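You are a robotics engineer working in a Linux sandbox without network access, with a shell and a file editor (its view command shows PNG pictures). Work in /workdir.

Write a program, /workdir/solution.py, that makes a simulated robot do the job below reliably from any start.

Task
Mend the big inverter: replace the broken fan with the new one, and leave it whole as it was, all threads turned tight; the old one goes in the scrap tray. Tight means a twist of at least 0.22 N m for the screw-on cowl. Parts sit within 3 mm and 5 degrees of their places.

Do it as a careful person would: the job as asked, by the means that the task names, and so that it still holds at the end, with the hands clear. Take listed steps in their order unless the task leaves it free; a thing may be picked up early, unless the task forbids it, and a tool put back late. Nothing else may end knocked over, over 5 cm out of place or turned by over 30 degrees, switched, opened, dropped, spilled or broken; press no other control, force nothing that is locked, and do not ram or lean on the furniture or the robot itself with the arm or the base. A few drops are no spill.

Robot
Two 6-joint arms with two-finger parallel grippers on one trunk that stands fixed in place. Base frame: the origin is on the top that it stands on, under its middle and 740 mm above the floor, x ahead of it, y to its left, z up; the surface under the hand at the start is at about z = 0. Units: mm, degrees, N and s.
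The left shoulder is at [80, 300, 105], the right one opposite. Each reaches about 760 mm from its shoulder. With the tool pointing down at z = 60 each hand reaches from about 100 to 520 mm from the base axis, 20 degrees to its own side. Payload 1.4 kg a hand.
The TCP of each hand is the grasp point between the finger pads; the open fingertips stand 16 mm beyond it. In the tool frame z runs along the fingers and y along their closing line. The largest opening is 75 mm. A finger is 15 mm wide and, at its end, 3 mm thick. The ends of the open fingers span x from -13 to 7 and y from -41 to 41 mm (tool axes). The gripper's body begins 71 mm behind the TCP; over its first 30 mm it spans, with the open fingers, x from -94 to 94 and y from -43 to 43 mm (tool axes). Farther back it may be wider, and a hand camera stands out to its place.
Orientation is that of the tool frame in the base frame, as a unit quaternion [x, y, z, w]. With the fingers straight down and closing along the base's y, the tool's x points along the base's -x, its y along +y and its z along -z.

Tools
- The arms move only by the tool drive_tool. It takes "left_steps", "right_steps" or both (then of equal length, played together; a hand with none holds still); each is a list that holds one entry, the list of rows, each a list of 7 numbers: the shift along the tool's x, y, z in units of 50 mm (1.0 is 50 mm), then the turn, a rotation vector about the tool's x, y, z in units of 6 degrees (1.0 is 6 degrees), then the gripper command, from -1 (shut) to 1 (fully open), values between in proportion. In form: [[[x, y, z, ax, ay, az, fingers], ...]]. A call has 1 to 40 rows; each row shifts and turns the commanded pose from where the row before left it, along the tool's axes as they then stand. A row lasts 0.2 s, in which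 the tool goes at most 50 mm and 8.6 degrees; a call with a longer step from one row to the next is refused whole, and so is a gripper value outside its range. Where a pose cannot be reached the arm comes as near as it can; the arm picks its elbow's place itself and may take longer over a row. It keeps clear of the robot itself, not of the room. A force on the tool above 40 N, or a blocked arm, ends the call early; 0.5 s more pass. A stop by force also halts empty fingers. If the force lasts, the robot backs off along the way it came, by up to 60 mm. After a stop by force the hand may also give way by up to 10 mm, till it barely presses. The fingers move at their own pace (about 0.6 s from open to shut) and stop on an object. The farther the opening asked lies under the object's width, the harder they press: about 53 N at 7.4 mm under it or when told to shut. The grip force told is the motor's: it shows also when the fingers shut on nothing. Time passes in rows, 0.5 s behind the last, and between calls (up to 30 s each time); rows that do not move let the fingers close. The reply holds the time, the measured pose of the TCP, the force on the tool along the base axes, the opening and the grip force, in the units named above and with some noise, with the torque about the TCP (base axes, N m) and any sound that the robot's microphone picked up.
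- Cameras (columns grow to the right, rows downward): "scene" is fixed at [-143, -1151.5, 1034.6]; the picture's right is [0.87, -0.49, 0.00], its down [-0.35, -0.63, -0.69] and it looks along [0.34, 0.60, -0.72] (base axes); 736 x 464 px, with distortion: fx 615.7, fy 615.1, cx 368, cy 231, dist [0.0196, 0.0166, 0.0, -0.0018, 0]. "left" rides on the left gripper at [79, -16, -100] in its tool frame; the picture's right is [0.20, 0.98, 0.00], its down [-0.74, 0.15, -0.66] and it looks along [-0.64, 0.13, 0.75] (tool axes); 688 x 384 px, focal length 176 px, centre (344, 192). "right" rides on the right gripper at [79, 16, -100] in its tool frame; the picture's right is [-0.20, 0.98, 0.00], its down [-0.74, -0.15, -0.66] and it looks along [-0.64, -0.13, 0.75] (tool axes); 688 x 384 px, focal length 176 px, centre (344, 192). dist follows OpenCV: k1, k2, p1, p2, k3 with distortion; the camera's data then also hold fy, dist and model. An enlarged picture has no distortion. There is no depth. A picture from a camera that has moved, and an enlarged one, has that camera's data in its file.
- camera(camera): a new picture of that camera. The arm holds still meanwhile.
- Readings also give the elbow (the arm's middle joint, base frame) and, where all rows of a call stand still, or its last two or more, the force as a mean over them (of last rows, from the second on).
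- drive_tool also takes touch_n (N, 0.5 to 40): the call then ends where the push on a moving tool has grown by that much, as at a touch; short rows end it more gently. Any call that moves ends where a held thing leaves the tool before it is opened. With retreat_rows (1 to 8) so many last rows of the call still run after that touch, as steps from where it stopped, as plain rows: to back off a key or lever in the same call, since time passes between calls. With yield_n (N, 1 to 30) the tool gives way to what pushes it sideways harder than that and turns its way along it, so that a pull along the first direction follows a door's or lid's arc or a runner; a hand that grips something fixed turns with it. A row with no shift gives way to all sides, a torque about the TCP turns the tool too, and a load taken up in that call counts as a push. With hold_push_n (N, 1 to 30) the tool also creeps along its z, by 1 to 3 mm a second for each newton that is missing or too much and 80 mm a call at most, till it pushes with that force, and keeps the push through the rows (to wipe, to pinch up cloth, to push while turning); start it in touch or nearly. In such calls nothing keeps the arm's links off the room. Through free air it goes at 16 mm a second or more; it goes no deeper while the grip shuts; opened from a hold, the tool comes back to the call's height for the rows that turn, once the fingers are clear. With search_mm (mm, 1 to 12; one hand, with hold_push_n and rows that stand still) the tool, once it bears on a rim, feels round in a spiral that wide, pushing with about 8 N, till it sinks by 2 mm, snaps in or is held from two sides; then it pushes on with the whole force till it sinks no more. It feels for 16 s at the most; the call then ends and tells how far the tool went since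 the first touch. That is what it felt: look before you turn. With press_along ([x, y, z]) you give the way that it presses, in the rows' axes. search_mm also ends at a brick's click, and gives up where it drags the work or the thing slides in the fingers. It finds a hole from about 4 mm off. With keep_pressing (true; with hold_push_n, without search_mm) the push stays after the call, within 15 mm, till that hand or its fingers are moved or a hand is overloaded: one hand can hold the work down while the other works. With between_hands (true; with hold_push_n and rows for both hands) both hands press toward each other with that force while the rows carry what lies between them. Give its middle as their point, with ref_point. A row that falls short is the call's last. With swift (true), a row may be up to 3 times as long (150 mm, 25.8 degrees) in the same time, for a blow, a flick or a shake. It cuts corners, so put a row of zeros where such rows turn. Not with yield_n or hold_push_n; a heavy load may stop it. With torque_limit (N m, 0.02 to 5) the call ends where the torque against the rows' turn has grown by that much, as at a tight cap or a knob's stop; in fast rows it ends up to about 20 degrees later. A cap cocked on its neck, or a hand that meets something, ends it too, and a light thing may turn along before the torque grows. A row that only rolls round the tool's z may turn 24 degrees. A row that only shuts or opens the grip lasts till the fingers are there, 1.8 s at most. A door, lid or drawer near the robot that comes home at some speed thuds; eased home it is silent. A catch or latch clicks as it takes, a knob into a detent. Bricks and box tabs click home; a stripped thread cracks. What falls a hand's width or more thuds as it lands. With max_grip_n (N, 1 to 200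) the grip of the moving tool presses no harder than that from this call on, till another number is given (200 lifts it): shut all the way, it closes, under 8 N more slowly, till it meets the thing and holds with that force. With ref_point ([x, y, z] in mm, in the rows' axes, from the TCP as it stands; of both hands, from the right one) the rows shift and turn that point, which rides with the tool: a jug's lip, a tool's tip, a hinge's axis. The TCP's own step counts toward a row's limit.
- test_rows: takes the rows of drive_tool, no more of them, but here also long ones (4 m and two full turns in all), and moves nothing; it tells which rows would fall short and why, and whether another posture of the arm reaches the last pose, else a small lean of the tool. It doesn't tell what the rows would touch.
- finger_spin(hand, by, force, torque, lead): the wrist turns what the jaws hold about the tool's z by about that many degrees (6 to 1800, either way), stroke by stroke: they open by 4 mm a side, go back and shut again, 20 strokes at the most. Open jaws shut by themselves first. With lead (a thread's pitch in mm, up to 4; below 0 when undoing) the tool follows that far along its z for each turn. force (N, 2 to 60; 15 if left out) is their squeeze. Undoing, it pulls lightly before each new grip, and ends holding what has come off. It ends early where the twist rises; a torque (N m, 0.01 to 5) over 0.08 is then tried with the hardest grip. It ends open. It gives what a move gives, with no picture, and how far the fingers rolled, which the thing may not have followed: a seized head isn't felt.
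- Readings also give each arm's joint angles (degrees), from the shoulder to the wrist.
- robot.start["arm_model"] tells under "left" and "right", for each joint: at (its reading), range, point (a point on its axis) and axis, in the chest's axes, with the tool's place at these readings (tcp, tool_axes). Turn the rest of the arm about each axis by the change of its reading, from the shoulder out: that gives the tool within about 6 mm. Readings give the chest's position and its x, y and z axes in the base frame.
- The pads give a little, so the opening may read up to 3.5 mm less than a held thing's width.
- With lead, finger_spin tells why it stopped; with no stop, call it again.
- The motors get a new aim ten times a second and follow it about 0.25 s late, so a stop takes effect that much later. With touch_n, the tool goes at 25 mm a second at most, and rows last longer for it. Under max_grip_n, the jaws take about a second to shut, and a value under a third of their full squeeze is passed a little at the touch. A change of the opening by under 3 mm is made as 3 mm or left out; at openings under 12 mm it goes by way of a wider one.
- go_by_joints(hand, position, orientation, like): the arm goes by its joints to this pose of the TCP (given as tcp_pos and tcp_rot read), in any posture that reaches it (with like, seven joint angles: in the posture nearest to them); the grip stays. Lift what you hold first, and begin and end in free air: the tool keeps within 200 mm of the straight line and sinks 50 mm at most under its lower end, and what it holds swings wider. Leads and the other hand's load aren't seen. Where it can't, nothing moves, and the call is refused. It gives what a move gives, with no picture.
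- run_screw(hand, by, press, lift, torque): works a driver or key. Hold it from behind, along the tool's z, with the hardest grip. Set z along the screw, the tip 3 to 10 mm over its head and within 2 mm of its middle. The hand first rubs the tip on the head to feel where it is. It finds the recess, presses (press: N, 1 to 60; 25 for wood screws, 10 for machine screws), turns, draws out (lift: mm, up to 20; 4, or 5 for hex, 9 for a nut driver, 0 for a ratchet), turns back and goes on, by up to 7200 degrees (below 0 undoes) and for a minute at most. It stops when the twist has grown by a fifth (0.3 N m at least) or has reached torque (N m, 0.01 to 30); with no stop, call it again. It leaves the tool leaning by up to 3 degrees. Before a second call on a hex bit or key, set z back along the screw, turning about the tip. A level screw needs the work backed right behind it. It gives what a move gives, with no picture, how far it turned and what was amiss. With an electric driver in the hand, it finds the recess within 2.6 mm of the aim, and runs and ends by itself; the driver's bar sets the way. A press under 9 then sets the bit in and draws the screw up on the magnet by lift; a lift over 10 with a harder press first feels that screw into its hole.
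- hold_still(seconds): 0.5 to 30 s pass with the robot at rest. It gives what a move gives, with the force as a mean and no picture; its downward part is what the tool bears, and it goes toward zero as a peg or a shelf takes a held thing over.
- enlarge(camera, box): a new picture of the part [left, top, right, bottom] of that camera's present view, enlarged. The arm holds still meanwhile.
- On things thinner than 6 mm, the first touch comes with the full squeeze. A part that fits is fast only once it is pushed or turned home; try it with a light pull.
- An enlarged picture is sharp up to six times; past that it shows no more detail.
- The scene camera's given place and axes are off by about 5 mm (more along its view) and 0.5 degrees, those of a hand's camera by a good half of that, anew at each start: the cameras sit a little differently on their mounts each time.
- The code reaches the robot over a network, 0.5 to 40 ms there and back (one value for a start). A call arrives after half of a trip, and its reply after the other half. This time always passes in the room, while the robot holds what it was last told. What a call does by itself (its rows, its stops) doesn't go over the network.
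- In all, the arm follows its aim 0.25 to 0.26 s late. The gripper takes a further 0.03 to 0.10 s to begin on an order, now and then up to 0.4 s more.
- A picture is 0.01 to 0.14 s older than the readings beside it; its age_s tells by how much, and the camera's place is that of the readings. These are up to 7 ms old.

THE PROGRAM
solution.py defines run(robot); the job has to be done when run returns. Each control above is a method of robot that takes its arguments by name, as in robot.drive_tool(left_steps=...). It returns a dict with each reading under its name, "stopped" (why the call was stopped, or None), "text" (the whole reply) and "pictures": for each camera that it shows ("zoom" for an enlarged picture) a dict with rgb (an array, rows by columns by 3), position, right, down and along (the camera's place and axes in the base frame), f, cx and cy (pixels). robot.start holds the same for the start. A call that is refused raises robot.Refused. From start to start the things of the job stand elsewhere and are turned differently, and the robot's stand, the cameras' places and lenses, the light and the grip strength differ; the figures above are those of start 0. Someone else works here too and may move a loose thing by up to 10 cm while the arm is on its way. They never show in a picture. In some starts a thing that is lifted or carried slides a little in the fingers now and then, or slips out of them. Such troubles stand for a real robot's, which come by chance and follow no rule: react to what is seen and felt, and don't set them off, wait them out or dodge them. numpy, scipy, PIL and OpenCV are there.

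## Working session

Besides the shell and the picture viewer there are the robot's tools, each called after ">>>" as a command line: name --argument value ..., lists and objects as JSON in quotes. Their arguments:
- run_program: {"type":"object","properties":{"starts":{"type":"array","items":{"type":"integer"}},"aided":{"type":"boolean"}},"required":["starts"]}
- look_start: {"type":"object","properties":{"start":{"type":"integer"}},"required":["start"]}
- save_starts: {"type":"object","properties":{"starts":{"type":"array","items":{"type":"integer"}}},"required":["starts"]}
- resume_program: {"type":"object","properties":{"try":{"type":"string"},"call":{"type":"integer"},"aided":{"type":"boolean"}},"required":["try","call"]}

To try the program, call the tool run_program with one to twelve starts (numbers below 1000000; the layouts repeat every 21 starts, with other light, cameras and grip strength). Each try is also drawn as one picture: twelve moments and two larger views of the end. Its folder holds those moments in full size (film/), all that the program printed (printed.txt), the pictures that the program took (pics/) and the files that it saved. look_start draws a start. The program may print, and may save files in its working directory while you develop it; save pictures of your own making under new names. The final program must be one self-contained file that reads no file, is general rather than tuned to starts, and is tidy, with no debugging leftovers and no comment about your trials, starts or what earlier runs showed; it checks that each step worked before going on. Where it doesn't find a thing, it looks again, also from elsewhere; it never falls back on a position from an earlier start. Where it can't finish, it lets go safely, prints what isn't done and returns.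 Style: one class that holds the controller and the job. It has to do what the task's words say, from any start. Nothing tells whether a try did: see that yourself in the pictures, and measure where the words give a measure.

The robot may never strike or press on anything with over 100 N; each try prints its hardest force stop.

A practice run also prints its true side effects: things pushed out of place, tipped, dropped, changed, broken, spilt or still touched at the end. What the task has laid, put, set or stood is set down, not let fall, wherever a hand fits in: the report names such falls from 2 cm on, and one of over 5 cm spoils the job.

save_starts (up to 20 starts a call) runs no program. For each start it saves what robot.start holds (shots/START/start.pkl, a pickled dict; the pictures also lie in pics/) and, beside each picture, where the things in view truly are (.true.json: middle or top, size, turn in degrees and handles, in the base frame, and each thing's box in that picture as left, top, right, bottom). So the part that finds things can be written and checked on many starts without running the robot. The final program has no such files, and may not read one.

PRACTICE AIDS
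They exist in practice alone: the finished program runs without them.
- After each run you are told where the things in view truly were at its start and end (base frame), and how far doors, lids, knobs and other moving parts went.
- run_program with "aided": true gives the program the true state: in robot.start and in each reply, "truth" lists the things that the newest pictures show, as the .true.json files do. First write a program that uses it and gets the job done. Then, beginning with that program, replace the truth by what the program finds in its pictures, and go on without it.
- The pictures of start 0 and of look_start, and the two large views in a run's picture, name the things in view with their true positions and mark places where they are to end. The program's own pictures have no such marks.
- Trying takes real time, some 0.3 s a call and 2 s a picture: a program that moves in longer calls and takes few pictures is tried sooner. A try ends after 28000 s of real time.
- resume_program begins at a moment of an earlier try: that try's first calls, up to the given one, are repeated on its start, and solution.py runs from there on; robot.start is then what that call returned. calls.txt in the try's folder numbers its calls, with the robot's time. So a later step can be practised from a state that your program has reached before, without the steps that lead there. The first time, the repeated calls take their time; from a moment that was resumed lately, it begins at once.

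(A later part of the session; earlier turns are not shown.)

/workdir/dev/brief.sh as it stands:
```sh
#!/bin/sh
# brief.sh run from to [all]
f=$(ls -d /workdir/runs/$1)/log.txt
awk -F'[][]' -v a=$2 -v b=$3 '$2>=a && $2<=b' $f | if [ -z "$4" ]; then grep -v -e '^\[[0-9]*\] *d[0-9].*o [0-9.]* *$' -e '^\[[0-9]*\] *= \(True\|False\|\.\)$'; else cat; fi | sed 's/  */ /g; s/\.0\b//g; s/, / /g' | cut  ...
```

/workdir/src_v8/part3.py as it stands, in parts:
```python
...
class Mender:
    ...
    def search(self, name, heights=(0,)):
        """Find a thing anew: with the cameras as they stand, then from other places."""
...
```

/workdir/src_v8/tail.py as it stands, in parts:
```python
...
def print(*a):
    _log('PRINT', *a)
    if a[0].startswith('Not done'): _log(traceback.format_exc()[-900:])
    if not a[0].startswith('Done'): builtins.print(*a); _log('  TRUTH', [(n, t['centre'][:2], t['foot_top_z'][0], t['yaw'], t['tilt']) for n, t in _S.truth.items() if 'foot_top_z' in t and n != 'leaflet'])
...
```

```bash
cd /workdir; sed -n 850,1251p src/part3.py
```

```text
                self.set_fingers(arm, 75)
                return True
        return False

    def let_go(self, arm, height):
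        """Ease the push, open the fingers and draw them off the load, so steeply that it can't ride along on one."""
        self.drive(arm, arm.joints[None], 4)
        name, arm.load = arm.load, None
        pose = self.poses[name] = self.tool(arm) @ arm.held
        (self.fallen.add if lean(pose) > 30 else self.fallen.discard)(name)
        away = pose[:3, :3] @ arm.grip.away
        pitch = max(38 - np.degrees(np.arcsin(min(away[2], 1))), 0) * (lean(pose) < 60)
        self.set_fingers(arm, arm.opening + 16 + 0.4 * pitch)
        if pitch:
            back = pitch * away * (1, 1, 0) / length(away[:2])
            spin = np.cross(back, Z)
            self.glide(arm, nudged(self.tool(arm), np.r_[1.4 * back, spin]))
            away = turn(spin)[:3, :3] @ away
        self.rise(arm, height, up=away)

    def confirm(self, arm, name):
        """Whether a thing lies about where its grip was planned. One just studied from above is trusted once."""
        known, trusted, self.studied = self.poses[name], self.studied == name and name in self.fallen, None
        seen = self.look(arm, name, 22)
        step = gap(known, self.poses[name])
        if seen and length(step[:3]) < 15 and length(step[3:]) < 10:
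            return True
        if trusted:
            self.poses[name] = known
        elif not seen or name in self.fallen:
            self.search(name, (0, 55, 88) if name == "old fan" else (0, 88))
        return trusted

    def fetch(self, name, goals):
        """Pick a thing up with a grip that suits its goals; gives the spot on the way, if one is needed."""
        for _ in range(25):
            known = self.poses[name]
            arm, grip, stop = self.plan(name, goals())
            self.use(arm)
            if not arm.calibrated:
                self.calibrate(arm, name)
                continue
            self.set_fingers(arm, grip.width + 17)
            if self.approach(arm, known @ grip.pose, HOVER * known[:3, :3] @ grip.away) and self.confirm(arm, name):
                break
        else:
            raise RuntimeError(f"the {name} was not where it had been seen")
        target, up = self.poses[name] @ grip.pose, self.poses[name][:3, :3] @ grip.away
        self.settle(arm, shift(*28 * up) @ target, 2.5, 2)
        if self.lower(arm, target, touch=9, step=6, up=up) > 5:
            self.rise(arm, 25, up=up)
            arm.barred.append(target)
            raise RuntimeError(f"the fingers were stopped short of the {name}")
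        self.settle(arm, target, 1.5, 3)
        self.clasp(arm, name, grip)
        arm.load = name
        under_shelf = placed(self.poses[name], MODELS[name].solids[0].corners)[:, 0].max() + 5 - SHELF
        if under_shelf > 0 and middle_of(MODELS[name], self.poses[name])[2] < 60:
            self.glide(arm, shift(-under_shelf, 0, 3) @ self.tool(arm), 4)
        self.rise(arm, 12, 3)
        self.rise(arm, MODELS[name].rise - 8)
        self.check_load(arm)
        return stop

    def carry(self, arm, goals, height):
        """Take the load to a height above the best of the goals; gives that goal's index, or None if none suits."""
        grip = Record(**{**vars(arm.grip), "pose": np.linalg.inv(arm.held)})
        for _ in range(25):
            choice = self.choose(arm, arm.load, goals, 2, None, [grip])
            if choice is None:
                break
            if self.approach(arm, goals[choice[1]][0] @ grip.pose, height * Z):
                self.check_load(arm)
                return choice[1]
        return None

    def deliver(self, arm, goals, height):
        index = self.carry(arm, goals, height)
        if index is None:
            self.set_down(arm)
            raise RuntimeError("the grip did not suit the goal")
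        return index

    def put(self, arm, place):
        """Lower the load till it stands, let go, and see that it is there."""
        name = arm.load
        target = place @ np.linalg.inv(arm.held)
        self.settle(arm, shift(0, 0, self.tool(arm)[2, 3] - target[2, 3]) @ target, 3, 3)
        refusals = sum(length(place[:3, 3] - other) < 25 for other in self.avoided)
        if self.lower(arm, target, 20, step=6) > (15 if arm.measured else 25) + 3 * refusals:
            self.avoided.append(place[:3, 3])
            self.rise(arm, 30)
            self.check_load(arm)
            raise RuntimeError(f"something is in the way of the {name}")
        self.let_go(arm, 45)
        self.poses[name] = place
        if lean(place) < 50:
            self.fallen.discard(name)
            self.poses[name] = upright(*middle_of(MODELS[name], place)[:2], 0, heading(place))
        if not self.look(arm, name, 18):
            if lean(place) > 10:
                self.fallen.add(name)
            self.search(name)

    def set_down(self, arm, stop=None):
        """Set the load down on the bench: at the planned stop, else upright anywhere, else as the grip allows."""
        name = arm.load
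        spots = [(stop, -99)] * (stop is not None) + self.spots_near(name, self.tool(arm), 25)
        spots += self.tipping_spots(name) + self.resting_spots(name) if name in self.fallen else []
        index = self.carry(arm, spots, LOOSE_HEIGHT + 8)
        if index is None:
            raise RuntimeError(f"no room to set the {name} down")
        self.put(arm, spots[index][0])

    def holder(self, name):
        return next((arm for arm in self.arms if arm.load == name), None)

    def take(self, name, goals):
        """Get a thing into a hand that can bring it to its goals, by way of the bench if need be."""
        for _ in range(6):
            stop = None if self.holder(name) else self.fetch(name, goals)
            if stop is None:
                return self.holder(name)
            self.set_down(self.holder(name), stop)
        raise RuntimeError(f"the {name} could not be brought within reach")

    def set_aside(self, name):
        """See to it that a thing stands upright on the bench."""
        for _ in range(6):
            if self.stands(name):
                return
            stop = None if self.holder(name) else self.fetch(name, lambda: self.free_spots(name))
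            self.set_down(self.holder(name), stop)
        raise RuntimeError(f"the {name} could not be set aside")

    def at_neck(self, name):
        """A thing's pose in the inverter's frame, if it sits over the neck."""
        if name not in self.poses or "inverter" not in self.poses or self.holder(name) or name in self.fallen:
            return None
        pose = np.linalg.inv(self.poses["inverter"]) @ self.poses[name]
        return pose if length(pose[:2, 3]) < 15 and pose[2, 3] > 40 else None

    def seats(self, name, yaws):
        return [(self.poses["inverter"] @ upright(0, 0, MODELS[name].rest, yaw), cost) for yaw, cost in yaws]

    def insert(self, name, yaws):
        """Bring a thing over the neck, line it up by sight and lower it to where it comes to rest."""
        model = MODELS[name]
        arm = self.take(name, lambda: self.seats(name, yaws))
        yaw = yaws[self.deliver(arm, self.seats(name, yaws), model.seat + model.rise - model.rest + 2)]

        def target():
            return self.seats(name, [yaw])[0][0] @ np.linalg.inv(arm.held)

        for attempt in range(7):
            self.check_inverter(arm)
            aside = upright(0, 0, 0, 72 * attempt)[:3, 0] * (1.1 if attempt > 1 else 0)
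            above = model.entry - model.rest
            self.settle(arm, shift(*aside[:2], above + 18) @ target(), 1.5, 3)
            if self.lower(arm, shift(*aside) @ target(), 5) < 3.5:
                return arm
            self.glide(arm, shift(0, 0, above + 18) @ target(), 4)
            self.check_load(arm)
        self.set_down(arm)
        raise RuntimeError(f"the {name} did not go in")

    # The cowl's thread

    def grip_cowl(self, way):
        """Grip the cowl's bar, by its sides or its ends, at the start of a stroke; way 1 undoes, -1 tightens."""
        arm, model = self.main, MODELS["cowl"]
        known = self.poses["cowl"]
        swing = way * (heading(known) - self.bearing(arm, known))
        yaw = way * ((swing + 55) % 90 - 55 - swing)
        grip = handle_grip(model, 90 * round(yaw / 90), STROKE_TILT)
        target = shift(0, 0, 2) @ known @ grip.pose
        self.set_fingers(arm, 75)
        if length(gap(self.tool(arm), target)[:3]) < 15:
            self.glide(arm, shift(0, 0, target[2, 3] + 1 - self.tool(arm)[2, 3]) @ self.tool(arm), 3)
            self.drive(arm, np.linspace(backward(arm.build, arm.command)[0], self.joints_for(arm, target)[0], 14)[1:])
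            self.settle(arm, target, 2.5, 2)
        else:
            self.travel(arm, shift(0, 0, 30) @ target)
        if not self.look(arm, "cowl") or length(gap(known, self.poses["cowl"])[3:]) > 20:
            self.rise(arm, 40)
            self.search("cowl", (88,))
            raise RuntimeError("the cowl was not where it had been")
        target = self.poses["cowl"] @ grip.pose
        if self.tool(arm)[2, 3] > target[2, 3] + 10:
            self.lower(arm, target, touch=9, step=6)
        self.settle(arm, target, 1.2, 3)
        self.clasp(arm, "cowl", grip)

    def twist(self, angle, step=6.0, **options):
        """Turn the gripped cowl along its thread; gives the reply."""
        arm = self.main
        before, axis = self.tool(arm) @ arm.held, frame(self.poses["cowl"][:3, 3])
        start = self.true_tool(arm, backward(arm.build, arm.command) - arm.lag, arm.errors)[0]
        angles = np.linspace(0, angle, int(abs(angle) / step) + 2)[1:]
        tools = np.array([axis @ upright(0, 0, PITCH * a / 360, a) @ np.linalg.inv(axis) @ start for a in angles])
        reply = self.drive(arm, self.joints_for(arm, tools), **options)
        done = wrapped(heading(self.tool(arm) @ arm.held) - heading(before))
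        self.turned += done
        self.poses["cowl"] = axis @ upright(0, 0, PITCH * done / 360, heading(self.tool(arm) @ arm.held))
        return reply

    def stroke_left(self, way):
        """The angle from the hand's present turn to the end of a stroke."""
        return wrapped(self.bearing(self.main, self.poses["cowl"]) + way * 46 - heading(self.tool(self.main) @ FLIP))

    def lifts_off(self):
        """Try the gripped cowl with a light pull, and take it up if it is free."""
        arm, tool = self.main, self.tool(self.main)
        if self.glide(arm, shift(0, 0, 14) @ tool, 2, touch_n=9)["stopped"] or self.tool(arm)[2, 3] < tool[2, 3] + 7:
            self.settle(arm, tool, 1.5, 1)
            return False
        arm.load = "cowl"
        self.rise(arm, 28)
        self.check_load(arm)
        return True

    def unscrew(self):
        """Undo the cowl by quarter turns until it lifts off. Once it is loose, no twist may drag the inverter round."""
        for count in range(20):
            self.grip_cowl(1)
            if count == 0 and self.turned > FREE_TURN and self.lifts_off():
                return
            self.twist(self.stroke_left(1), **({"torque_limit": 0.9} if self.turned > FREE_TURN else {}))
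            if self.turned > FREE_TURN and self.lifts_off():
                return
            self.set_fingers(self.main, 75)
        raise RuntimeError("the cowl did not come off")

    def screw_on(self):
        """Do the cowl up by quarter turns, pressing lightly, till the twist rises, and then tighten it."""
        arm, idle = self.main, []
        for _ in range(18):
            if arm.fingers > -1:
                self.grip_cowl(-1)
            if not idle:
                self.stay(arm, 5, **self.pushing(arm, 6))
            reply = self.twist(self.stroke_left(-1), 5, torque_limit=0.3, **self.pushing(arm, 5))
            idle.append(arm.torque)
            self.stay(arm, 4, **self.pushing(arm, 1))
            if (reply["stopped"] or idle[-1] > np.median(idle) + 0.25) and self.tighten(min(np.median(idle), 0.3)):
                self.set_fingers(arm, 75)
                self.rise(arm, 30)
                return True
            self.set_fingers(arm, 75)
        return False

    def tighten(self, idle):
        """Turn on in small steps till the twist is well over that of free turning; False if the cowl goes along."""
        for _ in range(12):
            self.twist(-2, rests=3)
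            if self.main.torque > idle + TWIST:
                return True
        return False

    # The job

    def survey(self):
        for arm in self.arms:
            if arm.reading[2, 3] < 200:
                self.rise(arm, 215 - arm.reading[2, 3], 15)
        for arm in self.arms:
            self.park(arm)
        seat = MODELS["cowl"].seat
        self.search("cowl", (seat,))
        cowl = self.poses["cowl"] = upright(*self.poses["cowl"][:2, 3], seat, heading(self.poses["cowl"]))
        self.main = min(self.arms, key=lambda arm: self.distance(arm, cowl))
        self.calibrate(self.main, "cowl")
        self.find_inverter(upright(*self.poses["cowl"][:2, 3], 0, 0), 2, range(0, 360, 5))
        for name in ("tray", "new fan"):
            self.search(name)

    def remove_cowl(self):
        if self.at_neck("cowl") is not None:
            self.unscrew()
        self.set_aside("cowl")

    def remove_filter(self):
        if self.filter_yaw is None:
            self.filter_yaw = heading(self.inspect("filter"))
        self.set_aside("filter")

    def inspect(self, name):
        """Look at the inverter and at a thing that should sit in it; gives that thing's pose in the inverter."""
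        arm, model = self.main, MODELS[name]
        seat = self.poses["inverter"] @ shift(0, 0, model.seat)
        self.poses.setdefault(name, seat)
        self.use(arm)
        height = max(model.seat + model.height + 38, 150)
        for swing in (0, 40, -40):
            self.travel(arm, upright(*seat[:2, 3], height, self.bearing(arm, seat) + swing) @ turn(-12 * Y) @ FLIP)
            if name != "cowl":
                self.check_inverter(arm)
            if self.look(arm, name):
                return np.linalg.inv(self.poses["inverter"]) @ self.poses[name]
        raise RuntimeError(f"the {name} was not seen in the inverter")

    def tray_places(self):
        return [(self.poses["tray"] @ upright(x, y, 4, yaw), np.hypot(x, y) + 0.2 * abs(wrapped(yaw, 90)))
                for x, y, yaw in grid((-7, 0, 7), (-7, 0, 7), range(0, 360, 15))]

    def scrap_old_fan(self):
        if "old fan" not in self.poses:
            self.inspect("old fan")
        if self.holder("old fan") or not self.in_tray():
            arm = self.take("old fan", self.tray_places)
            for _ in range(3):
                known, index = self.poses["tray"], self.deliver(arm, self.tray_places(), 45)
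                if not self.look(arm, "tray", 20):
                    self.search("tray")
                elif length(gap(known, self.poses["tray"])[:3]) < 15:
                    self.put(arm, self.tray_places()[index][0])
                    break
        if self.holder("old fan") or not self.in_tray():
            raise RuntimeError("the old fan is not in the tray")

    def in_tray(self):
        middle = middle_of(MODELS["old fan"], np.linalg.inv(self.poses["tray"]) @ self.poses["old fan"])
        return (abs(middle) < (50, 40, 38)).all()

    def seated(self, name):
        pose = self.inspect(name)
        return length(pose[:2, 3]) < 5 and abs(pose[2, 3] - MODELS[name].seat) < 3 and lean(pose) < 3

    def fit_new_fan(self):
        self.snapped = False
        arm = self.insert("new fan", [(0, 0), (180, 0)])
        for force in (12, 18, 24, 30):
            if not self.snapped:
                self.glide(arm, shift(0, 0, -14) @ self.tool(arm), 1.5, touch_n=force)
        if not self.snapped:
            self.rise(arm, 50)
            raise RuntimeError("the new fan did not snap in")
        self.let_go(arm, 40)

    def fit_filter(self):
        arm = self.insert("filter", [(self.filter_yaw + yaw, 30 * (yaw != 0)) for yaw in range(0, 360, 60)])
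        self.let_go(arm, 30)
        if not self.seated("filter"):
            raise RuntimeError("the filter does not sit in its place")

    def fit_cowl(self):
        if self.at_neck("cowl") is None:
            arm = self.insert("cowl", [(yaw, 0) for yaw in range(0, 360, 15)])
            self.poses["cowl"], arm.load = self.tool(arm) @ arm.held, None
            self.fallen.discard("cowl")
        if not (self.screw_on() and self.seated("cowl")):
            self.turned = FREE_TURN
            self.unscrew()
            raise RuntimeError("the cowl did not run down its thread")

    def attempt(self, step, tries=10):
        for left in range(tries)[::-1]:
            try:
                return step()
            except RuntimeError as setback:
                print(f"Setback: {setback}.")
                for arm in self.arms:
                    if arm.load is None and arm.fingers == -1:
                        self.set_fingers(arm, arm.opening + 16)
                if not left:
                    raise

    def unload(self, arm):
        """Set the load down in a free place; failing that, lower it where it is till it bears on something."""
        try:
            self.attempt(lambda: arm.load and self.set_down(arm), 3)
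        except RuntimeError:
            if arm.load:
                self.lower(arm, shift(0, 0, 20 - self.tool(arm)[2, 3]) @ self.tool(arm), step=6)
                self.let_go(arm, 45)

    def withdraw(self):
        """Set down whatever is held and take the hands clear."""
        for arm in self.arms:
            try:
                if arm.load:
                    self.unload(arm)
                self.attempt(lambda: self.park(arm), 2)
            except RuntimeError as setback:
                print(f"The {arm.name} hand stays where it is: {setback}.")

    def run(self):
        steps = [("find the parts", self.survey), ("take the cowl off", self.remove_cowl),
                 ("take the filter out", self.remove_filter), ("scrap the old fan", self.scrap_old_fan),
                 ("fit the new fan", self.fit_new_fan), ("put the filter back", self.fit_filter),
                 ("screw the cowl on tight", self.fit_cowl)]
        try:
            while steps:
                self.attempt(steps[0][1])
                print(f"Done: {steps.pop(0)[0]}.")
        except Exception as trouble:
            print(f"Not done ({trouble}): " + ", ".join(title for title, _ in steps) + ".")
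        self.withdraw()


def run(robot):
    Mender(robot).run()
```

```bash
cd /workdir; dev/brief.sh 057_start151 345 386 all | cut -c1-200; dev/brief.sh 057_start151 415 500 all | grep -E "truth|Tz|twist|tighten" | grep -E "v[0-9]+ |d1[0-9]|d4|tighten" | cut -c1-160 | head -40
```

```text
[345] d2 <251.6 -375.6 89.2 y-30.1 l19.5> e [-1.8 -0.8 0.7 -0. 0.4 -0.5] F [0.9 1.5 2.5] Tz -0.04 o 65 
[346] d2 <252.5 -376.2 82 y-30.1 l19.6> e [-0.9 -1.3 -0.7 -0.2 0.3 -0.3] F [-0.2 1 1.9] Tz -0.06 o 65 
[347] d2 <253.1 -375.5 77.4 y-30.1 l19.9> e [-0.1 -0.3 0.4 0.1 -0.1 -0.2] F [1.5 -1.7 1.2] Tz -0.06 o 65 
[348] d2 <253.2 -375.6 71 y-30 l20.1> e [ 0.2 -0.1 -0.3 -0.2 -0.3 0. ] F [0.1 -0.2 2.7] Tz -0.08 o 65 
[349] d2 <253.6 -375.7 66.3 y-29.9 l19.8> e [ 0.3 -0.8 0.7 -0.1 0.1 -0.1] F [0 -1.1 2.3] Tz -0.05 o 65 
[349] = 0.70
[349] clasp right cowl grip(w48 c9 phi20)
[350] d1 <254.2 -374.9 66.2 y-29.7 l20> e [ 0.9 -0.1 0.6 -0.1 -0.2 0.2] F [2 -2.3 3.3] Tz 0.01 o 47.3 
[351] d5 <256.9 -375.9 75.8 y-29.7 l20.2> e [ 2.6 -1.2 -2.4 -0.2 -0.2 -0. ] F [0.7 -0.2 -4.4] Tz -0.05 o 47.3 
[352] d5 <259.7 -377.1 107.9 y-29.5 l20.6> e [ 2.6 -1.8 -1.9 -0.2 -0.3 -0. ] F [-0.2 0.7 -4] Tz -0.1 o 47.3 
[352] check_load right
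[353] v46 cowl OK <262 -378.7 42.8 y-119.7 l0.7> 0.85 96 ('slid' array([ 0.1 0.1 -0.4 0.  -0.2 0.1])) truth ([261 -377] 41 -119 1)
[353] approach right <352.4 -197.1 157.6 y23.8 l20> [ 0. 0. 38.]
[355] d6 <264.7 -379.4 194 y-29.4 l21.8> e [ 4.8 -2.8 -1.7 -0.5 -1.1 -0. ] F [-1.7 2 -3.1] Tz -0.04 o 47.3 
[356] d15 <348.8 -199.6 194 y23.2 l19.6> e [-4.2 -0.9 -1.7 -0.1 0.4 -0.4] F [-3.3 -2.3 -4.3] Tz -0.05 o 47.3 
[357] d1 <354.6 -197.1 195.4 y23.9 l20> e [ 2. 0.5 -0.3 -0.1 -0. -0.1] F [-3.4 -2.1 -3.1] Tz -0.03 o 47.3 
[357] = True
[357] check_load right
[358] v47 cowl OK <356.5 -196.8 130.4 y-66.4 l0.5> 0.77 87 ('slid' array([ 0.2 0.  -0.2 -0.1 0.1 0. ])) truth ([355 -197] 129 -66 1)
[358] look right inverter
[359] v48 inverter OK <354.9 -196.8 0.4 y-51.2 l0.2> 0.88 44 truth ([324 -163] 0 -51 0)
[359] = True
[360] d2 <352.7 -196.3 181.9 y24.6 l19.5> e [ 0. -0.4 0.5 -0.1 0.5 0.4] F [4.1 1.9 2.2] Tz -0.04 o 47.3 
[360] lower right <353.2 -197.2 157.4 y24 l20> 5
[361] d2 <352.8 -196.2 179 y24.7 l20.1> e [-0.2 0.6 0.1 0.1 -0.1 0.6] F [4.7 2.8 2.3] Tz -0.01 o 47.3 
[362] d2 <353.7 -196.9 176.7 y24.5 l20.2> e [ 0.7 -0. 0.7 0.1 -0.2 0.3] F [2.8 2.7 2.1] Tz 0.05 o 47.3 
[363] d2 <353.6 -197 172.4 y24.5 l20.1> e [ 0.5 0.2 -0.7 0.1 -0.1 0.5] F [3.9 2.2 1.8] Tz 0.06 o 47.3 
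[364] d2 <352 -197.2 169.3 y23.9 l19.9> e [-1.2 0.1 -0.8 0.1 0.2 0. ] F [4.9 1.3 2.1] Tz 0.02 o 47.3 
[365] d2 <353.4 -196.9 168.2 y23.9 l20> e [0.3 0.3 1. 0.3 0.1 0. ] F [3.3 1.8 2.3] Tz 0.05 o 47.3 
[366] d2 <353.9 -198.2 164.2 y23.9 l20> e [ 0.5 -0.3 -0. -0.3 -0.1 -0. ] F [2.2 0.7 0.3] Tz 0.04 o 47.3 
[367] d2 <354.2 -198.1 163.8 y23.9 l20> e [ 1. -0.8 2.5 -0.2 -0.1 -0.2] F [-4.3 -1.1 -2.7] Tz -0.02 o 47.3 STOP row 2 the force on the tool changed by as muc 
[368] d3 <354.1 -198.3 163.8 y23.9 l20.3> e [ 0.8 -0.7 5.5 -0.1 -0.4 -0.2] F [-3.9 -0.9 -2.4] Tz 0 o 47.3 STOP row 3 the force on the tool changed by as muc 
[368] = 6.37
[369] d5 <356.1 -197.5 180.4 y23.9 l21> e [ 2.9 -0.1 -1. 0.1 -1. -0.1] F [-5 -1.9 -4.3] Tz 0.03 o 47.3 
[369] check_load right
[370] v49 cowl OK <358.9 -196.8 115.4 y-66.4 l0.8> 0.77 87 ('slid' array([ 0.2 0.  -0.  -0.  0.2 0. ])) truth ([357 -197] 114 -66 1)
[370] look right inverter
[371] v50 inverter OK <354.8 -196.1 0.7 y-51.2 l0.1> 0.92 46 truth ([324 -163] 0 -51 0)
[371] = True
[372] d1 <353.5 -196.9 182.2 y24.1 l20.1> e [ 0.2 0.1 0.5 -0.4 -0. -0.1] F [-4.1 -1.8 -4.6] Tz 0.02 o 47.3 
[372] lower right <353.2 -196.9 157.8 y24 l20.2> 5
[373] d2 <351.6 -197.1 179.8 y24.1 l19.5> e [-1.4 -0.7 0.6 -0.3 0.6 -0.1] F [1.8 0.8 0.5] Tz 0 o 47.3 
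[374] d2 <350 -196.9 174 y23.8 l19.3> e [-2.9 -0.7 -2.3 0. 1. 0. ] F [4.9 2.8 1.1] Tz -0.04 o 47.3 
[375] d2 <352.6 -196 173.7 y23.9 l20> e [-0.8 1.6 0.3 0.2 0.4 0.2] F [3.5 0.9 0.7] Tz 0.01 o 47.3 
[376] d2 <352.6 -196 170.7 y23.9 l20.1> e [-0.3 0.1 0.3 0.2 0.2 -0.1] F [5.1 2.4 2] Tz -0.02 o 47.3 
[377] d2 <353.2 -196.2 167.2 y23.8 l20.2> e [-0. 0.6 -0.3 0.5 0.2 0. ] F [2.7 1.9 1.4] Tz -0.04 o 47.3 
[378] d2 <353.3 -196.7 164.1 y23.7 l20.2> e [ 0.1 -0. -0.4 0.3 0.2 -0.3] F [3.8 2.7 3] Tz 0 o 47.3 
[379] d2 <352.8 -197.2 163.6 y23.8 l20.6> e [-0.9 1.1 2. 0.3 -0.3 0.2] F [3.4 1.2 6.9] Tz 0 o 47.3 
[380] d3 <353.7 -196.6 162.2 y24 l20.7> e [ 0.4 0.3 3.6 0.1 -0.5 -0.1] F [-0.2 0.5 11] Tz -0.03 o 47.5 
[381] d3 <357.3 -195.3 158.8 y24.1 l21.8> e [ 4.1 1.7 3.1 0.3 -1.6 0. ] F [-0.7 2.2 14.3] Tz -0.07 o 47.5 
[382] d3 <357.4 -195.2 159.4 y24.1 l22.2> e [ 4.1 1.8 6.6 0.5 -2. -0.1] F [-1.8 0.2 2.2] Tz 0.02 o 47.3 STOP row 3 the force on the tool changed by as muc 
[383] d4 <359 -194.4 159.5 y24.1 l21.9> e [ 5.8 2.7 6.7 0.3 -1.6 0.1] F [-4.2 -0.9 -1.6] Tz -0.01 o 47.3 STOP row 4 the force on the tool changed by as muc 
[383] = 1.76
[383] = right
[384] d6 <359.5 -194.2 158.4 y24.1 l21.4> e [ 0.5 -0. -1.1 -0.2 0.4 -0. ] F [-4.2 0.5 2.4] Tz -0.03 o 47.5 
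[384] twist -50.67 5
[385] d11 <358.5 -195.1 158 y-23.2 l21.7> e [-1.1 -3.9 0.1 -1.5 0.4 2.7] F [-2.1 -2.7 7.5] Tz 0.32 o 47.3 
[385] = .
[386] d5 <358.5 -195.2 158.2 y-24.8 l21.7> e [ 0. -0.3 0.2 0.1 0. -1.6] F [-2.5 -1.3 3.7] Tz 0.12 o 47.3 
[419] v53 cowl OK <352.8 -197.1 91.2 y154.3 l0.1> 0.77 94 truth ([352 -197] 91 154 0)
[421] d19 <351.5 -196.8 154.8 y-24.7 l20.2> e [ 1.2 0.3 -2.9 -0.4 -0.5 0.7] F [-2.9 -1.4 9.5] Tz 0.12 o 47.5 ['stops so far: 2 the hardest at 40 N']
[427] v54 cowl OK <352.9 -197.3 90.3 y64.3 l0.1> 0.75 100 truth ([352 -197] 90 65 0)
[429] d19 <351.4 -196.6 154.4 y-24.3 l19.9> e [ 0.6 -0.2 -2.1 -0. -0.2 1.4] F [-5 -1.6 7.7] Tz 0.09 o 13.4 ['stops so far: 2 the hardest at 40 N']
[436] v55 cowl OK <353 -197.3 90.1 y154.9 l0.1> 0.77 92 truth ([352 -197] 89 -25 0)
[440] d19 <350.4 -197.3 153.9 y-24.3 l21.4> e [ 1.3 -1.3 -0.4 -0.3 -1.3 3. ] F [-1.5 2.6 8.8] Tz 0.12 o 47.3 ['stops so far: 2 the hardest at 40 N']
[447] v56 cowl OK <353 -197.5 88.9 y63 l0.2> 0.78 103 truth ([352 -197] 89 -117 0)
[452] d18 <350.7 -197.1 151.9 y-24.5 l20.3> e [ 1.2 -1.1 -1.2 0.1 -0.8 1.7] F [-2.9 -0.8 8.3] Tz 0.11 o 13.4 ['stops so far: 2 the hardest at 40 N']
[458] v57 cowl OK <352.8 -197.3 88.4 y154.7 l0> 0.79 95 truth ([352 -197] 88 155 0)
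[462] d19 <350.6 -196.7 152 y-24.8 l21> e [ 3. -1. -0.5 -0.5 -1.1 2.7] F [-1.7 -0.1 8.3] Tz 0.13 o 47.5 ['stops so far: 2 the hardest at 40 N']
[469] v58 cowl OK <352.9 -197.5 87.4 y63.9 l0.2> 0.71 98 truth ([352 -197] 87 64 0)
[474] d19 <349.9 -197.1 151.3 y-25.3 l19.5> e [ 0.4 0.1 -0.3 0.4 -0.1 1.3] F [-5.7 0.7 6.4] Tz 0.1 o 13.4 ['stops so far: 2 the hardest at 40 N']
[481] v59 cowl OK <352.9 -197.2 87.1 y-25.6 l0.1> 0.67 81 truth ([352 -197] 86 -25 0)
[485] d19 <350.5 -197.4 149.7 y-23.5 l20.6> e [-0.2 -1. -1.6 -0.3 -0.4 3.3] F [-1.9 0.2 8.5] Tz 0.4 o 47.5 ['stops so far: 2 the hardest at 40 N']
[486] tighten 0.11
[487] d4 <350.6 -197.3 149.9 y-26.1 l20.6> e [ 0. -0. -0.2 0. -0.1 0.5] F [-3 -0.6 4.7] Tz 0.46 o 47.5 ['stops so far: 2 the hardest at 40 N']
[488] d4 <350.7 -197.2 149.8 y-28 l20.5> e [ 0.1 -0. -0.3 -0.1 0.1 0.5] F [-3.3 -1 6.2] Tz 0.46 o 47.5 ['stops so far: 2 the hardest at 40 N']
[489] d4 <350.5 -196.7 150 y-30.1 l20.4> e [-0.1 0.4 -0.1 -0. 0.2 0.4] F [-4.3 -2.4 4.7] Tz 0.46 o 47.5 ['stops so far: 2 the hardest at 40 N']
[490] d4 <350.5 -196.7 150 y-31.9 l20.3> e [ 0. 0.2 -0. 0.1 0.2 0.6] F [-3.7 -1.3 5.4] Tz 0.46 o 47.5 ['stops so far: 2 the hardest at 40 N']
[491] d4 <350.7 -196.8 150 y-34.2 l20.3> e [ 0.1 0.2 -0. 0.1 0.1 0.4] F [-3.8 -0.1 4.6] Tz 0.46 o 47.5 ['stops so far: 2 the hardest at 40 N']
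[492] d4 <350.7 -196.6 150 y-35 l20.2> e [ 0.2 0.2 -0. 0.1 0.3 1.5] F [-4.9 -2.8 2.7] Tz 0.89 o 47.5 ['stops so far: 2 the hardest at 40 N']
[494] d4 <352.2 -196.3 178.6 y-34 l20.8> e [ 1.5 0.7 -2.2 0.2 -0.7 1.1] F [-4.5 -1.3 -2.9] Tz -0.04 o 74.9 ['stops so far: 2 the hardest at 40 N']
[496] d10 <354.9 -194.5 185.6 y19.9 l12.2> e [ 0.6 -0. -2.4 -0.1 -0.3 0.1] F [-5.1 -0.8 -4.2] Tz -0.05 o 74.9 ['stops so far: 2 the hardest at 40 N']
[497] v60 cowl OK <353.3 -197.1 85.9 y55.5 l0.2> 0.72 113 truth ([352 -197] 86 -124 0)
[499] d11 <232 -338.4 202.9 y-10.6 l14> e [ 5.7 -3. -2.1 -0.2 -0. 1.3] F [2.4 0.1 2.4] Tz -0.04 o 74.9 ['stops so far: 2 the hardest at 40 N']
```

```bash
cd /workdir; ls runs/057_start156 | head -30 | tr '\n' ' '; echo; cat dev/sum.sh; grep -n "TRUTH" runs/057_start156/log.txt | cut -c1-330 | sed -n '1p;3p;$p'; grep -n "filter" runs/057_start156/log.txt | grep " v[0-9]" | cut -c1-200
```

```text
calls.txt film film.png log.txt pics printed.txt solution.py state0.pkl state171.pkl state211.pkl state253.pkl state325.pkl state368.pkl state541.pkl state58.pkl v1.pkl v10.pkl v11.pkl v12.pkl v13.pkl v14.pkl v15.pkl v16.pkl v17.pkl v18.pkl v19.pkl v2.pkl v20.pkl v21.pkl v22.pkl 
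#!/bin/sh
# one line per start of a run: setbacks with call numbers
for d in /workdir/runs/$1_start*; do echo "$(basename $d): $(grep -E 'PRINT (Setback|Not|The)' $d/log.txt | sed -E 's/ +PRINT (Setback: )?(the )?/ /' | tr '\n' ' ' | cut -c1-400)"; done
465:[269]   TRUTH [('big inverter', [344.0, -149.0], 0.0, -96.0, 0), ('new fan', [99.0, 9.0], 0.0, 87.0, 0), ('screw-on cowl', [232.0, -395.0], 0.0, -149.0, 0), ('scrap tray', [297.0, -566.0], 0.0, -53.0, 0), ('dust filter', [179.0, -122.0], 0.0, -59.0, 0), ('broken fan', [297.0, -568.0], 4.0, 127.0, 0)]
665:[395]   TRUTH [('big inverter', [344.0, -149.0], 0.0, -96.0, 0), ('new fan', [339.0, -194.0], 55.0, 84.0, 0), ('screw-on cowl', [235.0, -397.0], 0.0, -152.0, 0), ('scrap tray', [297.0, -566.0], 0.0, -53.0, 0), ('dust filter', [341.0, -192.0], 85.0, -95.0, 0), ('broken fan', [297.0, -568.0], 4.0, 127.0, 0)]
292:[175]      v32 filter OK <342.2 -193.2 85.9 y-96.3 l0.2> 0.92 134  truth ([339.0, -194.0], 85.0, -96.0, 0)
303:[179]      v33 filter OK <341.8 -193.1 86.0 y-96.2 l0.4> 0.94 132  truth ([339.0, -194.0], 85.0, -96.0, 0)
318:[189]      v34 filter OK <346.5 -191.2 122.5 y-95.7 l3.5> 0.86 96 ('slid', array([ 3.4, -0.2,  2. ,  0.5,  5.2, -0.5])) truth ([345.0, -192.0], 118.0, -95.0, 4)
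325:[193]      v35 filter OK <179.9 -118.5 71.3 y-60.2 l0.4> 0.86 95 ('slid', array([ 0.1,  0. , -0.1, -0.1,  0.1,  0.1])) truth ([177.0, -122.0], 68.0, -60.0, 1)
347:[211]       v36 filter OK <180.7 -116.4 2.9 y-59.5 l0.6> 0.92 135  truth ([179.0, -122.0], 0.0, -59.0, 0)
559:[331]       v51 filter OK <181.2 -117.1 2.2 y-59.6 l0.6> 0.93 129  truth ([179.0, -122.0], 0.0, -59.0, 0)
574:[341]       v52 filter OK <185.2 -112.8 37.2 y-59.7 l1.2> 0.87 96 ('slid', array([ 0.3,  0.1,  0. , -0.1, -0.1,  0.1])) truth ([183.0, -118.0], 34.0, -59.0, 1)
581:[346]      v53 filter OK <342.7 -189.8 123.6 y-95.7 l0.4> 0.87 96 ('slid', array([-0. ,  0. , -0. , -0. , -0. , -0.1])) truth ([340.0, -192.0], 122.0, -95.0, 0)
613:[368]      v56 filter OK <342.8 -191.4 86.9 y-95.8 l0.1> 0.93 126  truth ([341.0, -192.0], 85.0, -95.0, 0)
```

```bash
cd /workdir; cat src/tail.py; sed -n 1,140p src/part1.py
```

```text
# ---- development logging (not part of the final program)
import pickle, builtins, time, traceback
np.set_printoptions(precision=1, suppress=True, linewidth=200)
_LOG = open('log.txt', 'w', buffering=1); _S = Record(n=0, depth=0, v=0, truth={}, me=None, t0=time.time(), fits=[])
def _log(*a): builtins.print(f'[{_S.n}]' + ' ' * _S.depth, *a, file=_LOG)
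def print(*a):
    _log('PRINT', *a)
    if a[0].startswith('Not done'): _log(traceback.format_exc()[-900:])
    if not a[0].startswith('Done'): builtins.print(*a); _log('  TRUTH', [(n, t['centre'][:2], t['foot_top_z'][0], t['yaw'], t['tilt']) for n, t in _S.truth.items() if 'foot_top_z' in t and n != 'leaflet'])
def _fmt(x):
    if isinstance(x, np.ndarray) and x.shape == (4, 4):
        f = x if x[2, 2] > 0 else x @ FLIP
        return f'<{x[0,3]:.1f} {x[1,3]:.1f} {x[2,3]:.1f} y{heading(f):.1f} l{lean(f):.1f}>'
    if isinstance(x, Record): return getattr(x, 'name', None) or (f'grip(w{x.width} c{x.cost:.0f} phi{180 - lean(x.pose):.0f})' if hasattr(x, 'width') else 'R')
    if isinstance(x, np.ndarray) and x.shape == (3,): return str(x)
    if isinstance(x, float): return f'{x:.2f}'
    if isinstance(x, (tuple, list)) and len(x) < 7: return '(' + ' '.join(map(_fmt, x)) + ')'
    if isinstance(x, (str, int, bool, np.bool_)) or x is None: return str(x)
    return '.'
def _trace(name):
    f = getattr(Mender, name)
    def g(self, *a, **k):
        _S.me = self; _log(name, *map(_fmt, a)); _S.depth += 1
        try: r = f(self, *a, **k)
        finally: _S.depth -= 1
        if r is not None: _log(' =', _fmt(r))
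        return r
    setattr(Mender, name, g)
for _n in 'travel approach lower look check_place study search calibrate check_load plan clasp fetch put set_down insert grip_cowl twist tighten inspect find_inverter find_fallen drag'.split(): _trace(_n)
_call = Mender.call
def _c(self, control, **k):
    if time.time() - _S.t0 > 2600: _log('PRINT Not done: dev time limit'); raise SystemExit
    r = _call(self, control, **k); _S.n += 1
    for t in r.get('truth', []): _S.truth[t['name']] = t
    if control == 'test_rows' and 'fall short' in r['text']: _log('   test', r['text'][:260].replace('\n', ' '))
    if control == 'drive_tool':
        arm = self.arms[0 if 'left_steps' in k else 1]; h = arm.name
        extra = [l for l in r['text'].split('\n') if not l.startswith(('left', 'right', 'chest', 'time', 'truth', 'stopped in')) or 'short' in l or 'reach' in l]
        _log(f"   d{len(k[h + '_steps'][0])}", _fmt(self.tool(arm)), 'e', gap(arm.command, arm.reading), 'F', r[h + '_force'], 'Tz', arm.torque, 'o', arm.opening, 'STOP ' + r['stopped'][11:17] + r['stopped'][30:70] if r['stopped'] else '', extra or '')
    return r
Mender.call = _c
_fit = fit
def fit(view, pose, edges, spread, bodies=(), reach=3.0):
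    r = _fit(view, pose, edges, spread, bodies, reach); _S.fits.append(r); return r
_rec = recognise
def recognise(view, model, guesses, offsets, spread, bodies=(), *k):
    name = next(n for n, m in MODELS.items() if m.edges is model.edges); _S.v += 1; _S.fits = []
    r = _rec(view, model, guesses, offsets, spread, bodies, *k); p, share, count = max(_S.fits[1::2], key=lambda f: f[1] * f[2] / (f[2] + 6))
    if r is not None and spread is not IN_HAND: p = along_bar(view, p, model, bodies)
    T = _S.me.tool(_S.me.holder(name)) if spread is IN_HAND else np.eye(4)
    tn = {'cowl': 'screw-on cowl', 'filter': 'dust filter', 'old fan': 'broken fan', 'tray': 'scrap tray', 'inverter': 'big inverter'}.get(name, name); t = _S.truth.get(tn)
    _log(f'   v{_S.v}', name, 'OK' if r is not None else 'FAIL', _fmt(T @ p), f'{share:.2f} {count}', ('slid', gap(_S.me.holder(name).held, p)) if spread is IN_HAND else '', 'truth', t and (t['centre'][:2], t['foot_top_z'][0], t['yaw'], t['tilt']))
    v = Record(**{**vars(view), 'rgb': cv2.imencode('.jpg', view.rgb.astype(np.uint8), [cv2.IMWRITE_JPEG_QUALITY, 97])[1]})
    pickle.dump((name, v, guesses, offsets, spread, bodies, r, p, t and {**t, 'T': T}), open(f'v{_S.v}.pkl', 'wb'))
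    return r
_tum = recognise_tumbled
def recognise_tumbled(view, model, guess, bodies):
    name = next(n for n, m in MODELS.items() if m is model); _S.v += 1; r = _tum(view, model, guess, bodies); _S.fits = []
    tn = {'cowl': 'screw-on cowl', 'filter': 'dust filter', 'old fan': 'broken fan'}.get(name, name); t = _S.truth.get(tn)
    _log(f'   t{_S.v}', name, 'FAIL' if r is None else f'OK {r[:3, 3] + r[:3, 2] * model.height / 2} lean {lean(r):.0f} axis {r[:3, 2]}', 'truth', t and (t['centre'], t['tilt']))
    v = Record(**{**vars(view), 'rgb': cv2.imencode('.jpg', view.rgb.astype(np.uint8), [cv2.IMWRITE_JPEG_QUALITY, 97])[1]})
    pickle.dump((name, v, guess, None, None, bodies, r, guess if r is None else r, t), open(f'v{_S.v}.pkl', 'wb'))
    return r
_solve = Mender.solve_errors
def _s(self, arm, name, sights, tips):
    r = _solve(self, arm, name, sights, tips); _log('   errors', arm.errors, 'tips', tips, 'rms', np.sqrt((r ** 2).mean(0)).round(2).tolist(), _fmt(self.poses[name])); return r
Mender.solve_errors = _s
_attempt = Mender.attempt
def _a(self, step, tries=10):
    pickle.dump({k: v for k, v in vars(self).items() if k != 'robot'}, open(f'state{_S.n}.pkl', 'wb')); _log('STEP', step.__name__, f'real {time.time() - _S.t0:.0f}s')
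    return _attempt(self, step, tries)
Mender.attempt = _a
"""Mend the big inverter: cowl off, filter out, change the fan, filter in, cowl on tight.

Lengths are in mm and angles in degrees. A pose is a 4 x 4 matrix. The frame of a thing lies in
the middle of its underside, x along its grip bar; that of the inverter lies under its neck.
"""
from contextlib import suppress
from types import SimpleNamespace as Record

import cv2
import numpy as np
from numpy.lib.stride_tricks import sliding_window_view
from scipy.ndimage import gaussian_filter1d, maximum_filter
from scipy.optimize import least_squares
from scipy.spatial import ConvexHull
from scipy.spatial.distance import cdist
from scipy.spatial.transform import Rotation

X, Y, Z = np.eye(3)
ZERO = np.zeros(3)


def frame(position=(0, 0, 0), axes=np.eye(3)):
    pose = np.eye(4)
    pose[:3, :3], pose[:3, 3] = axes, position
    return pose


def shift(x, y, z):
    return frame((x, y, z))


def turn(vector):
    return frame(axes=Rotation.from_rotvec(vector, degrees=True).as_matrix())


def upright(x, y, z, yaw):
    return shift(x, y, z) @ turn(yaw * Z)


def nudged(pose, step):
    """The pose shifted by step[:3] and turned about its own origin by step[3:]."""
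    return frame(pose[:3, 3] + step[:3], turn(step[3:])[:3, :3] @ pose[:3, :3])


def gap(start, end):
    """The step that nudges one pose to another."""
    spin = Rotation.from_matrix(end[:3, :3] @ start[:3, :3].T).as_rotvec(degrees=True)
    return np.r_[end[:3, 3] - start[:3, 3], spin]


def placed(pose, points):
    """Points of a frame, or of each in a stack of frames, in the frame that the pose is given in."""
    return points @ np.swapaxes(pose[..., :3, :3], -1, -2) + pose[..., None, :3, 3]


def heading(pose):
    return np.degrees(np.arctan2(pose[1, 0], pose[0, 0]))


def lean(pose):
    return np.degrees(np.arccos(np.clip(pose[2, 2], -1, 1)))


def wrapped(angle, period=360):
    return (angle + period / 2) % period - period / 2


def length(vectors):
    return np.linalg.norm(vectors, axis=-1)


def grid(*ranges):
    return np.stack(np.meshgrid(*ranges, indexing="ij"), -1).reshape(-1, len(ranges)).astype(float)


def around(half, step):
    return step * np.arange(-round(half / step), round(half / step) + 1)


def solid(corners):
    """A convex body, as its corners and the planes of its faces."""
    corners = np.array(corners, float)
    return Record(corners=corners, planes=np.unique(ConvexHull(corners).equations.round(5), axis=0))


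def block(xs, ys, zs):
    return solid(grid(xs, ys, zs))


def drum(radii, zs, angles=range(0, 360, 20), middle=(0, 0)):
    radius, angle, z = grid(radii, np.radians(angles), zs).T
    return solid(np.c_[middle[0] + radius * np.cos(angle), middle[1] + radius * np.sin(angle), z])


def wall(inner, outer, zs):
    return [drum((inner, outer), zs, (angle, angle + 15, angle + 30)) for angle in range(0, 360, 30)]


def edge(start, end, lighter, faces=(Z, Z), count=1):
    """Samples of an edge: point, direction, way to its lighter side, two normals that must face the camera."""
    start, end = np.array(start, float), np.array(end, float)
    return np.array([[start + (end - start) * (i + 0.5) / count, (end - start) / length(end - start), lighter, *faces]
                     for i in range(count)])


def tinted(tint, *edges):
    """Edges with a sixth row: the weights of red, green and blue by which one side is lighter (0: either)."""
    edges = np.vstack(edges)
    return np.concatenate([edges, np.tile(tint, (len(edges), 1, 1))], axis=1)


def spun(count, *edges):
    """Edges repeated evenly round z."""
    return np.vstack([np.vstack(edges) @ turn(360 * i / count * Z)[:3, :3].T for i in range(count)])


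def circle(radius, z, lighter, face=Z, count=48):
    return spun(count, edge((radius, -1, z), (radius, 1, z), lighter, (face, face)))


def outline(half_x, half_y, z, outward, facing=0, step=4, corner=2):
    """A rectangle, lighter outside (outward 1) or inside (-1), of walls that face the camera (1) or not (-1)."""
    return spun(2, *[edge(out * side - along * (half - corner) + z * Z, out * side + along * (half - corner) + z * Z,
                          outward * out, (facing * out if facing else Z, Z), round(2 * (half - corner) / step))
                     for out, side, along, half in ((X, half_x, Y, half_y), (Y, half_y, X, half_x))])


def silhouette(half, height, outward):
    """The outline of a square box against what lies behind it."""
    uprights = [edge((half, side * half, 2), (half, side * half, height - 2), outward * side * Y, (X, -side * Y), 7)
                for side in (1, -1)]
    return np.vstack([outline(half, half, height, outward, -1), outline(half, half, 0, outward, 1), spun(4, *uprights)])


def stripes(count, inner, outer, half_width, z, samples):
    return spun(count, *[edge((inner, side * half_width, z), (outer, side * half_width, z), -side * Y, count=samples)
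                         for side in (1, -1)])


def box_lines(half_x, half_y, low, high, step=1):
```

```bash
cd /workdir; cat > dev/filt.py <<'EOF'
import re,glob,sys,numpy as np
out=[]
for d in sorted(glob.glob('runs/05[1367]_start*')+glob.glob('runs/037_start*')+glob.glob('runs/028_start*')+sum([glob.glob(f'runs/{a}_start*') for a in sys.argv[1:]],[])):
    try: L=open(d+'/log.txt').read().split('\n')
    except: continue
    r=[re.search(r'v\d+ filter OK <(\S+) (\S+) (\S+) y(\S+) l(\S+)> \S+ \d+ +truth \(\[(\S+), (\S+)\], (\S+), (\S+), ',l) for l in L]
    r=[np.array(list(map(float,m.groups()))) for m in r if m]
    r=[x for x in r if x[7]>80]
    if len(r)>2: out.append((d[-12:],np.hypot(*(r[-1][:2]-r[0][:2])).round(1),np.hypot(*(r[-1][5:7]-r[0][5:7])).round(1),round((r[-1][8]-r[0][8]+180)%360-180,1)))
print(len(out)); print(np.percentile([o[1] for o in out],[50,90,100]),np.percentile([o[2] for o in out],[50,90,100]))
print([ (o[0],float(o[1]),float(o[2]),float(o[3])) for o in out if o[1]>1.6 or o[2]>2 or abs(o[3])>2])
EOF
python dev/filt.py
```

```text
67
[1.4  2.18 3.1 ] [1.4 2.2 2.8]
[('/028_start52', 2.0, 2.0, 0.0), ('/028_start53', 2.1, 1.0, 0.0), ('/028_start59', 1.3, 2.2, 0.0), ('/028_start61', 1.6, 2.2, 0.0), ('/028_start63', 1.4, 2.2, 0.0), ('/028_start64', 2.0, 2.0, -1.0), ('/028_start65', 2.1, 1.4, 0.0), ('/028_start66', 1.5, 2.2, -1.0), ('/028_start67', 1.7, 1.0, 0.0), ('/037_start91', 2.1, 2.0, 0.0), ('/037_start93', 1.7, 2.2, -44.0), ('/037_start95', 1.8, 2.0, 0.0), ('051_start105', 1.1, 1.0, 60.0), ('051_start106', 2.5, 2.0, 0.0), ('051_start109', 1.8, 2.0, 0.0), ('051_start112', 1.7, 1.0, 0.0), ('051_start113', 1.7, 2.2, -1.0), ('053_start127', 2.6, 2.0, 0.0), ('053_start130', 0.9, 2.2, 0.0), ('053_start133', 2.3, 2.2, 1.0), ('053_start138', 2.1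, 1.0, 0.0), ('056_start139', 3.1, 2.2, 0.0), ('056_start140', 2.5, 1.0, 0.0), ('056_start143', 1.9, 2.0, 0.0), ('056_start145', 1.6, 2.2, 0.0), ('056_start148', 2.1, 2.2, 0.0), ('056_start149', 2.0, 2.0, 0.0), ('056_start150', 2.7, 2.2, 0.0), ('057_start154', 1.1, 2.2, -1.0), ('057_start156', 1.9, 2.8, 1.0), ('057_start157', 1.9, 2.2, 0.0), ('057_start158', 2.1, 1.4, 0.0), ('057_start161', 2.4, 1.0, 1.0), ('057_start162', 1.9, 1.4, -1.0)]
```

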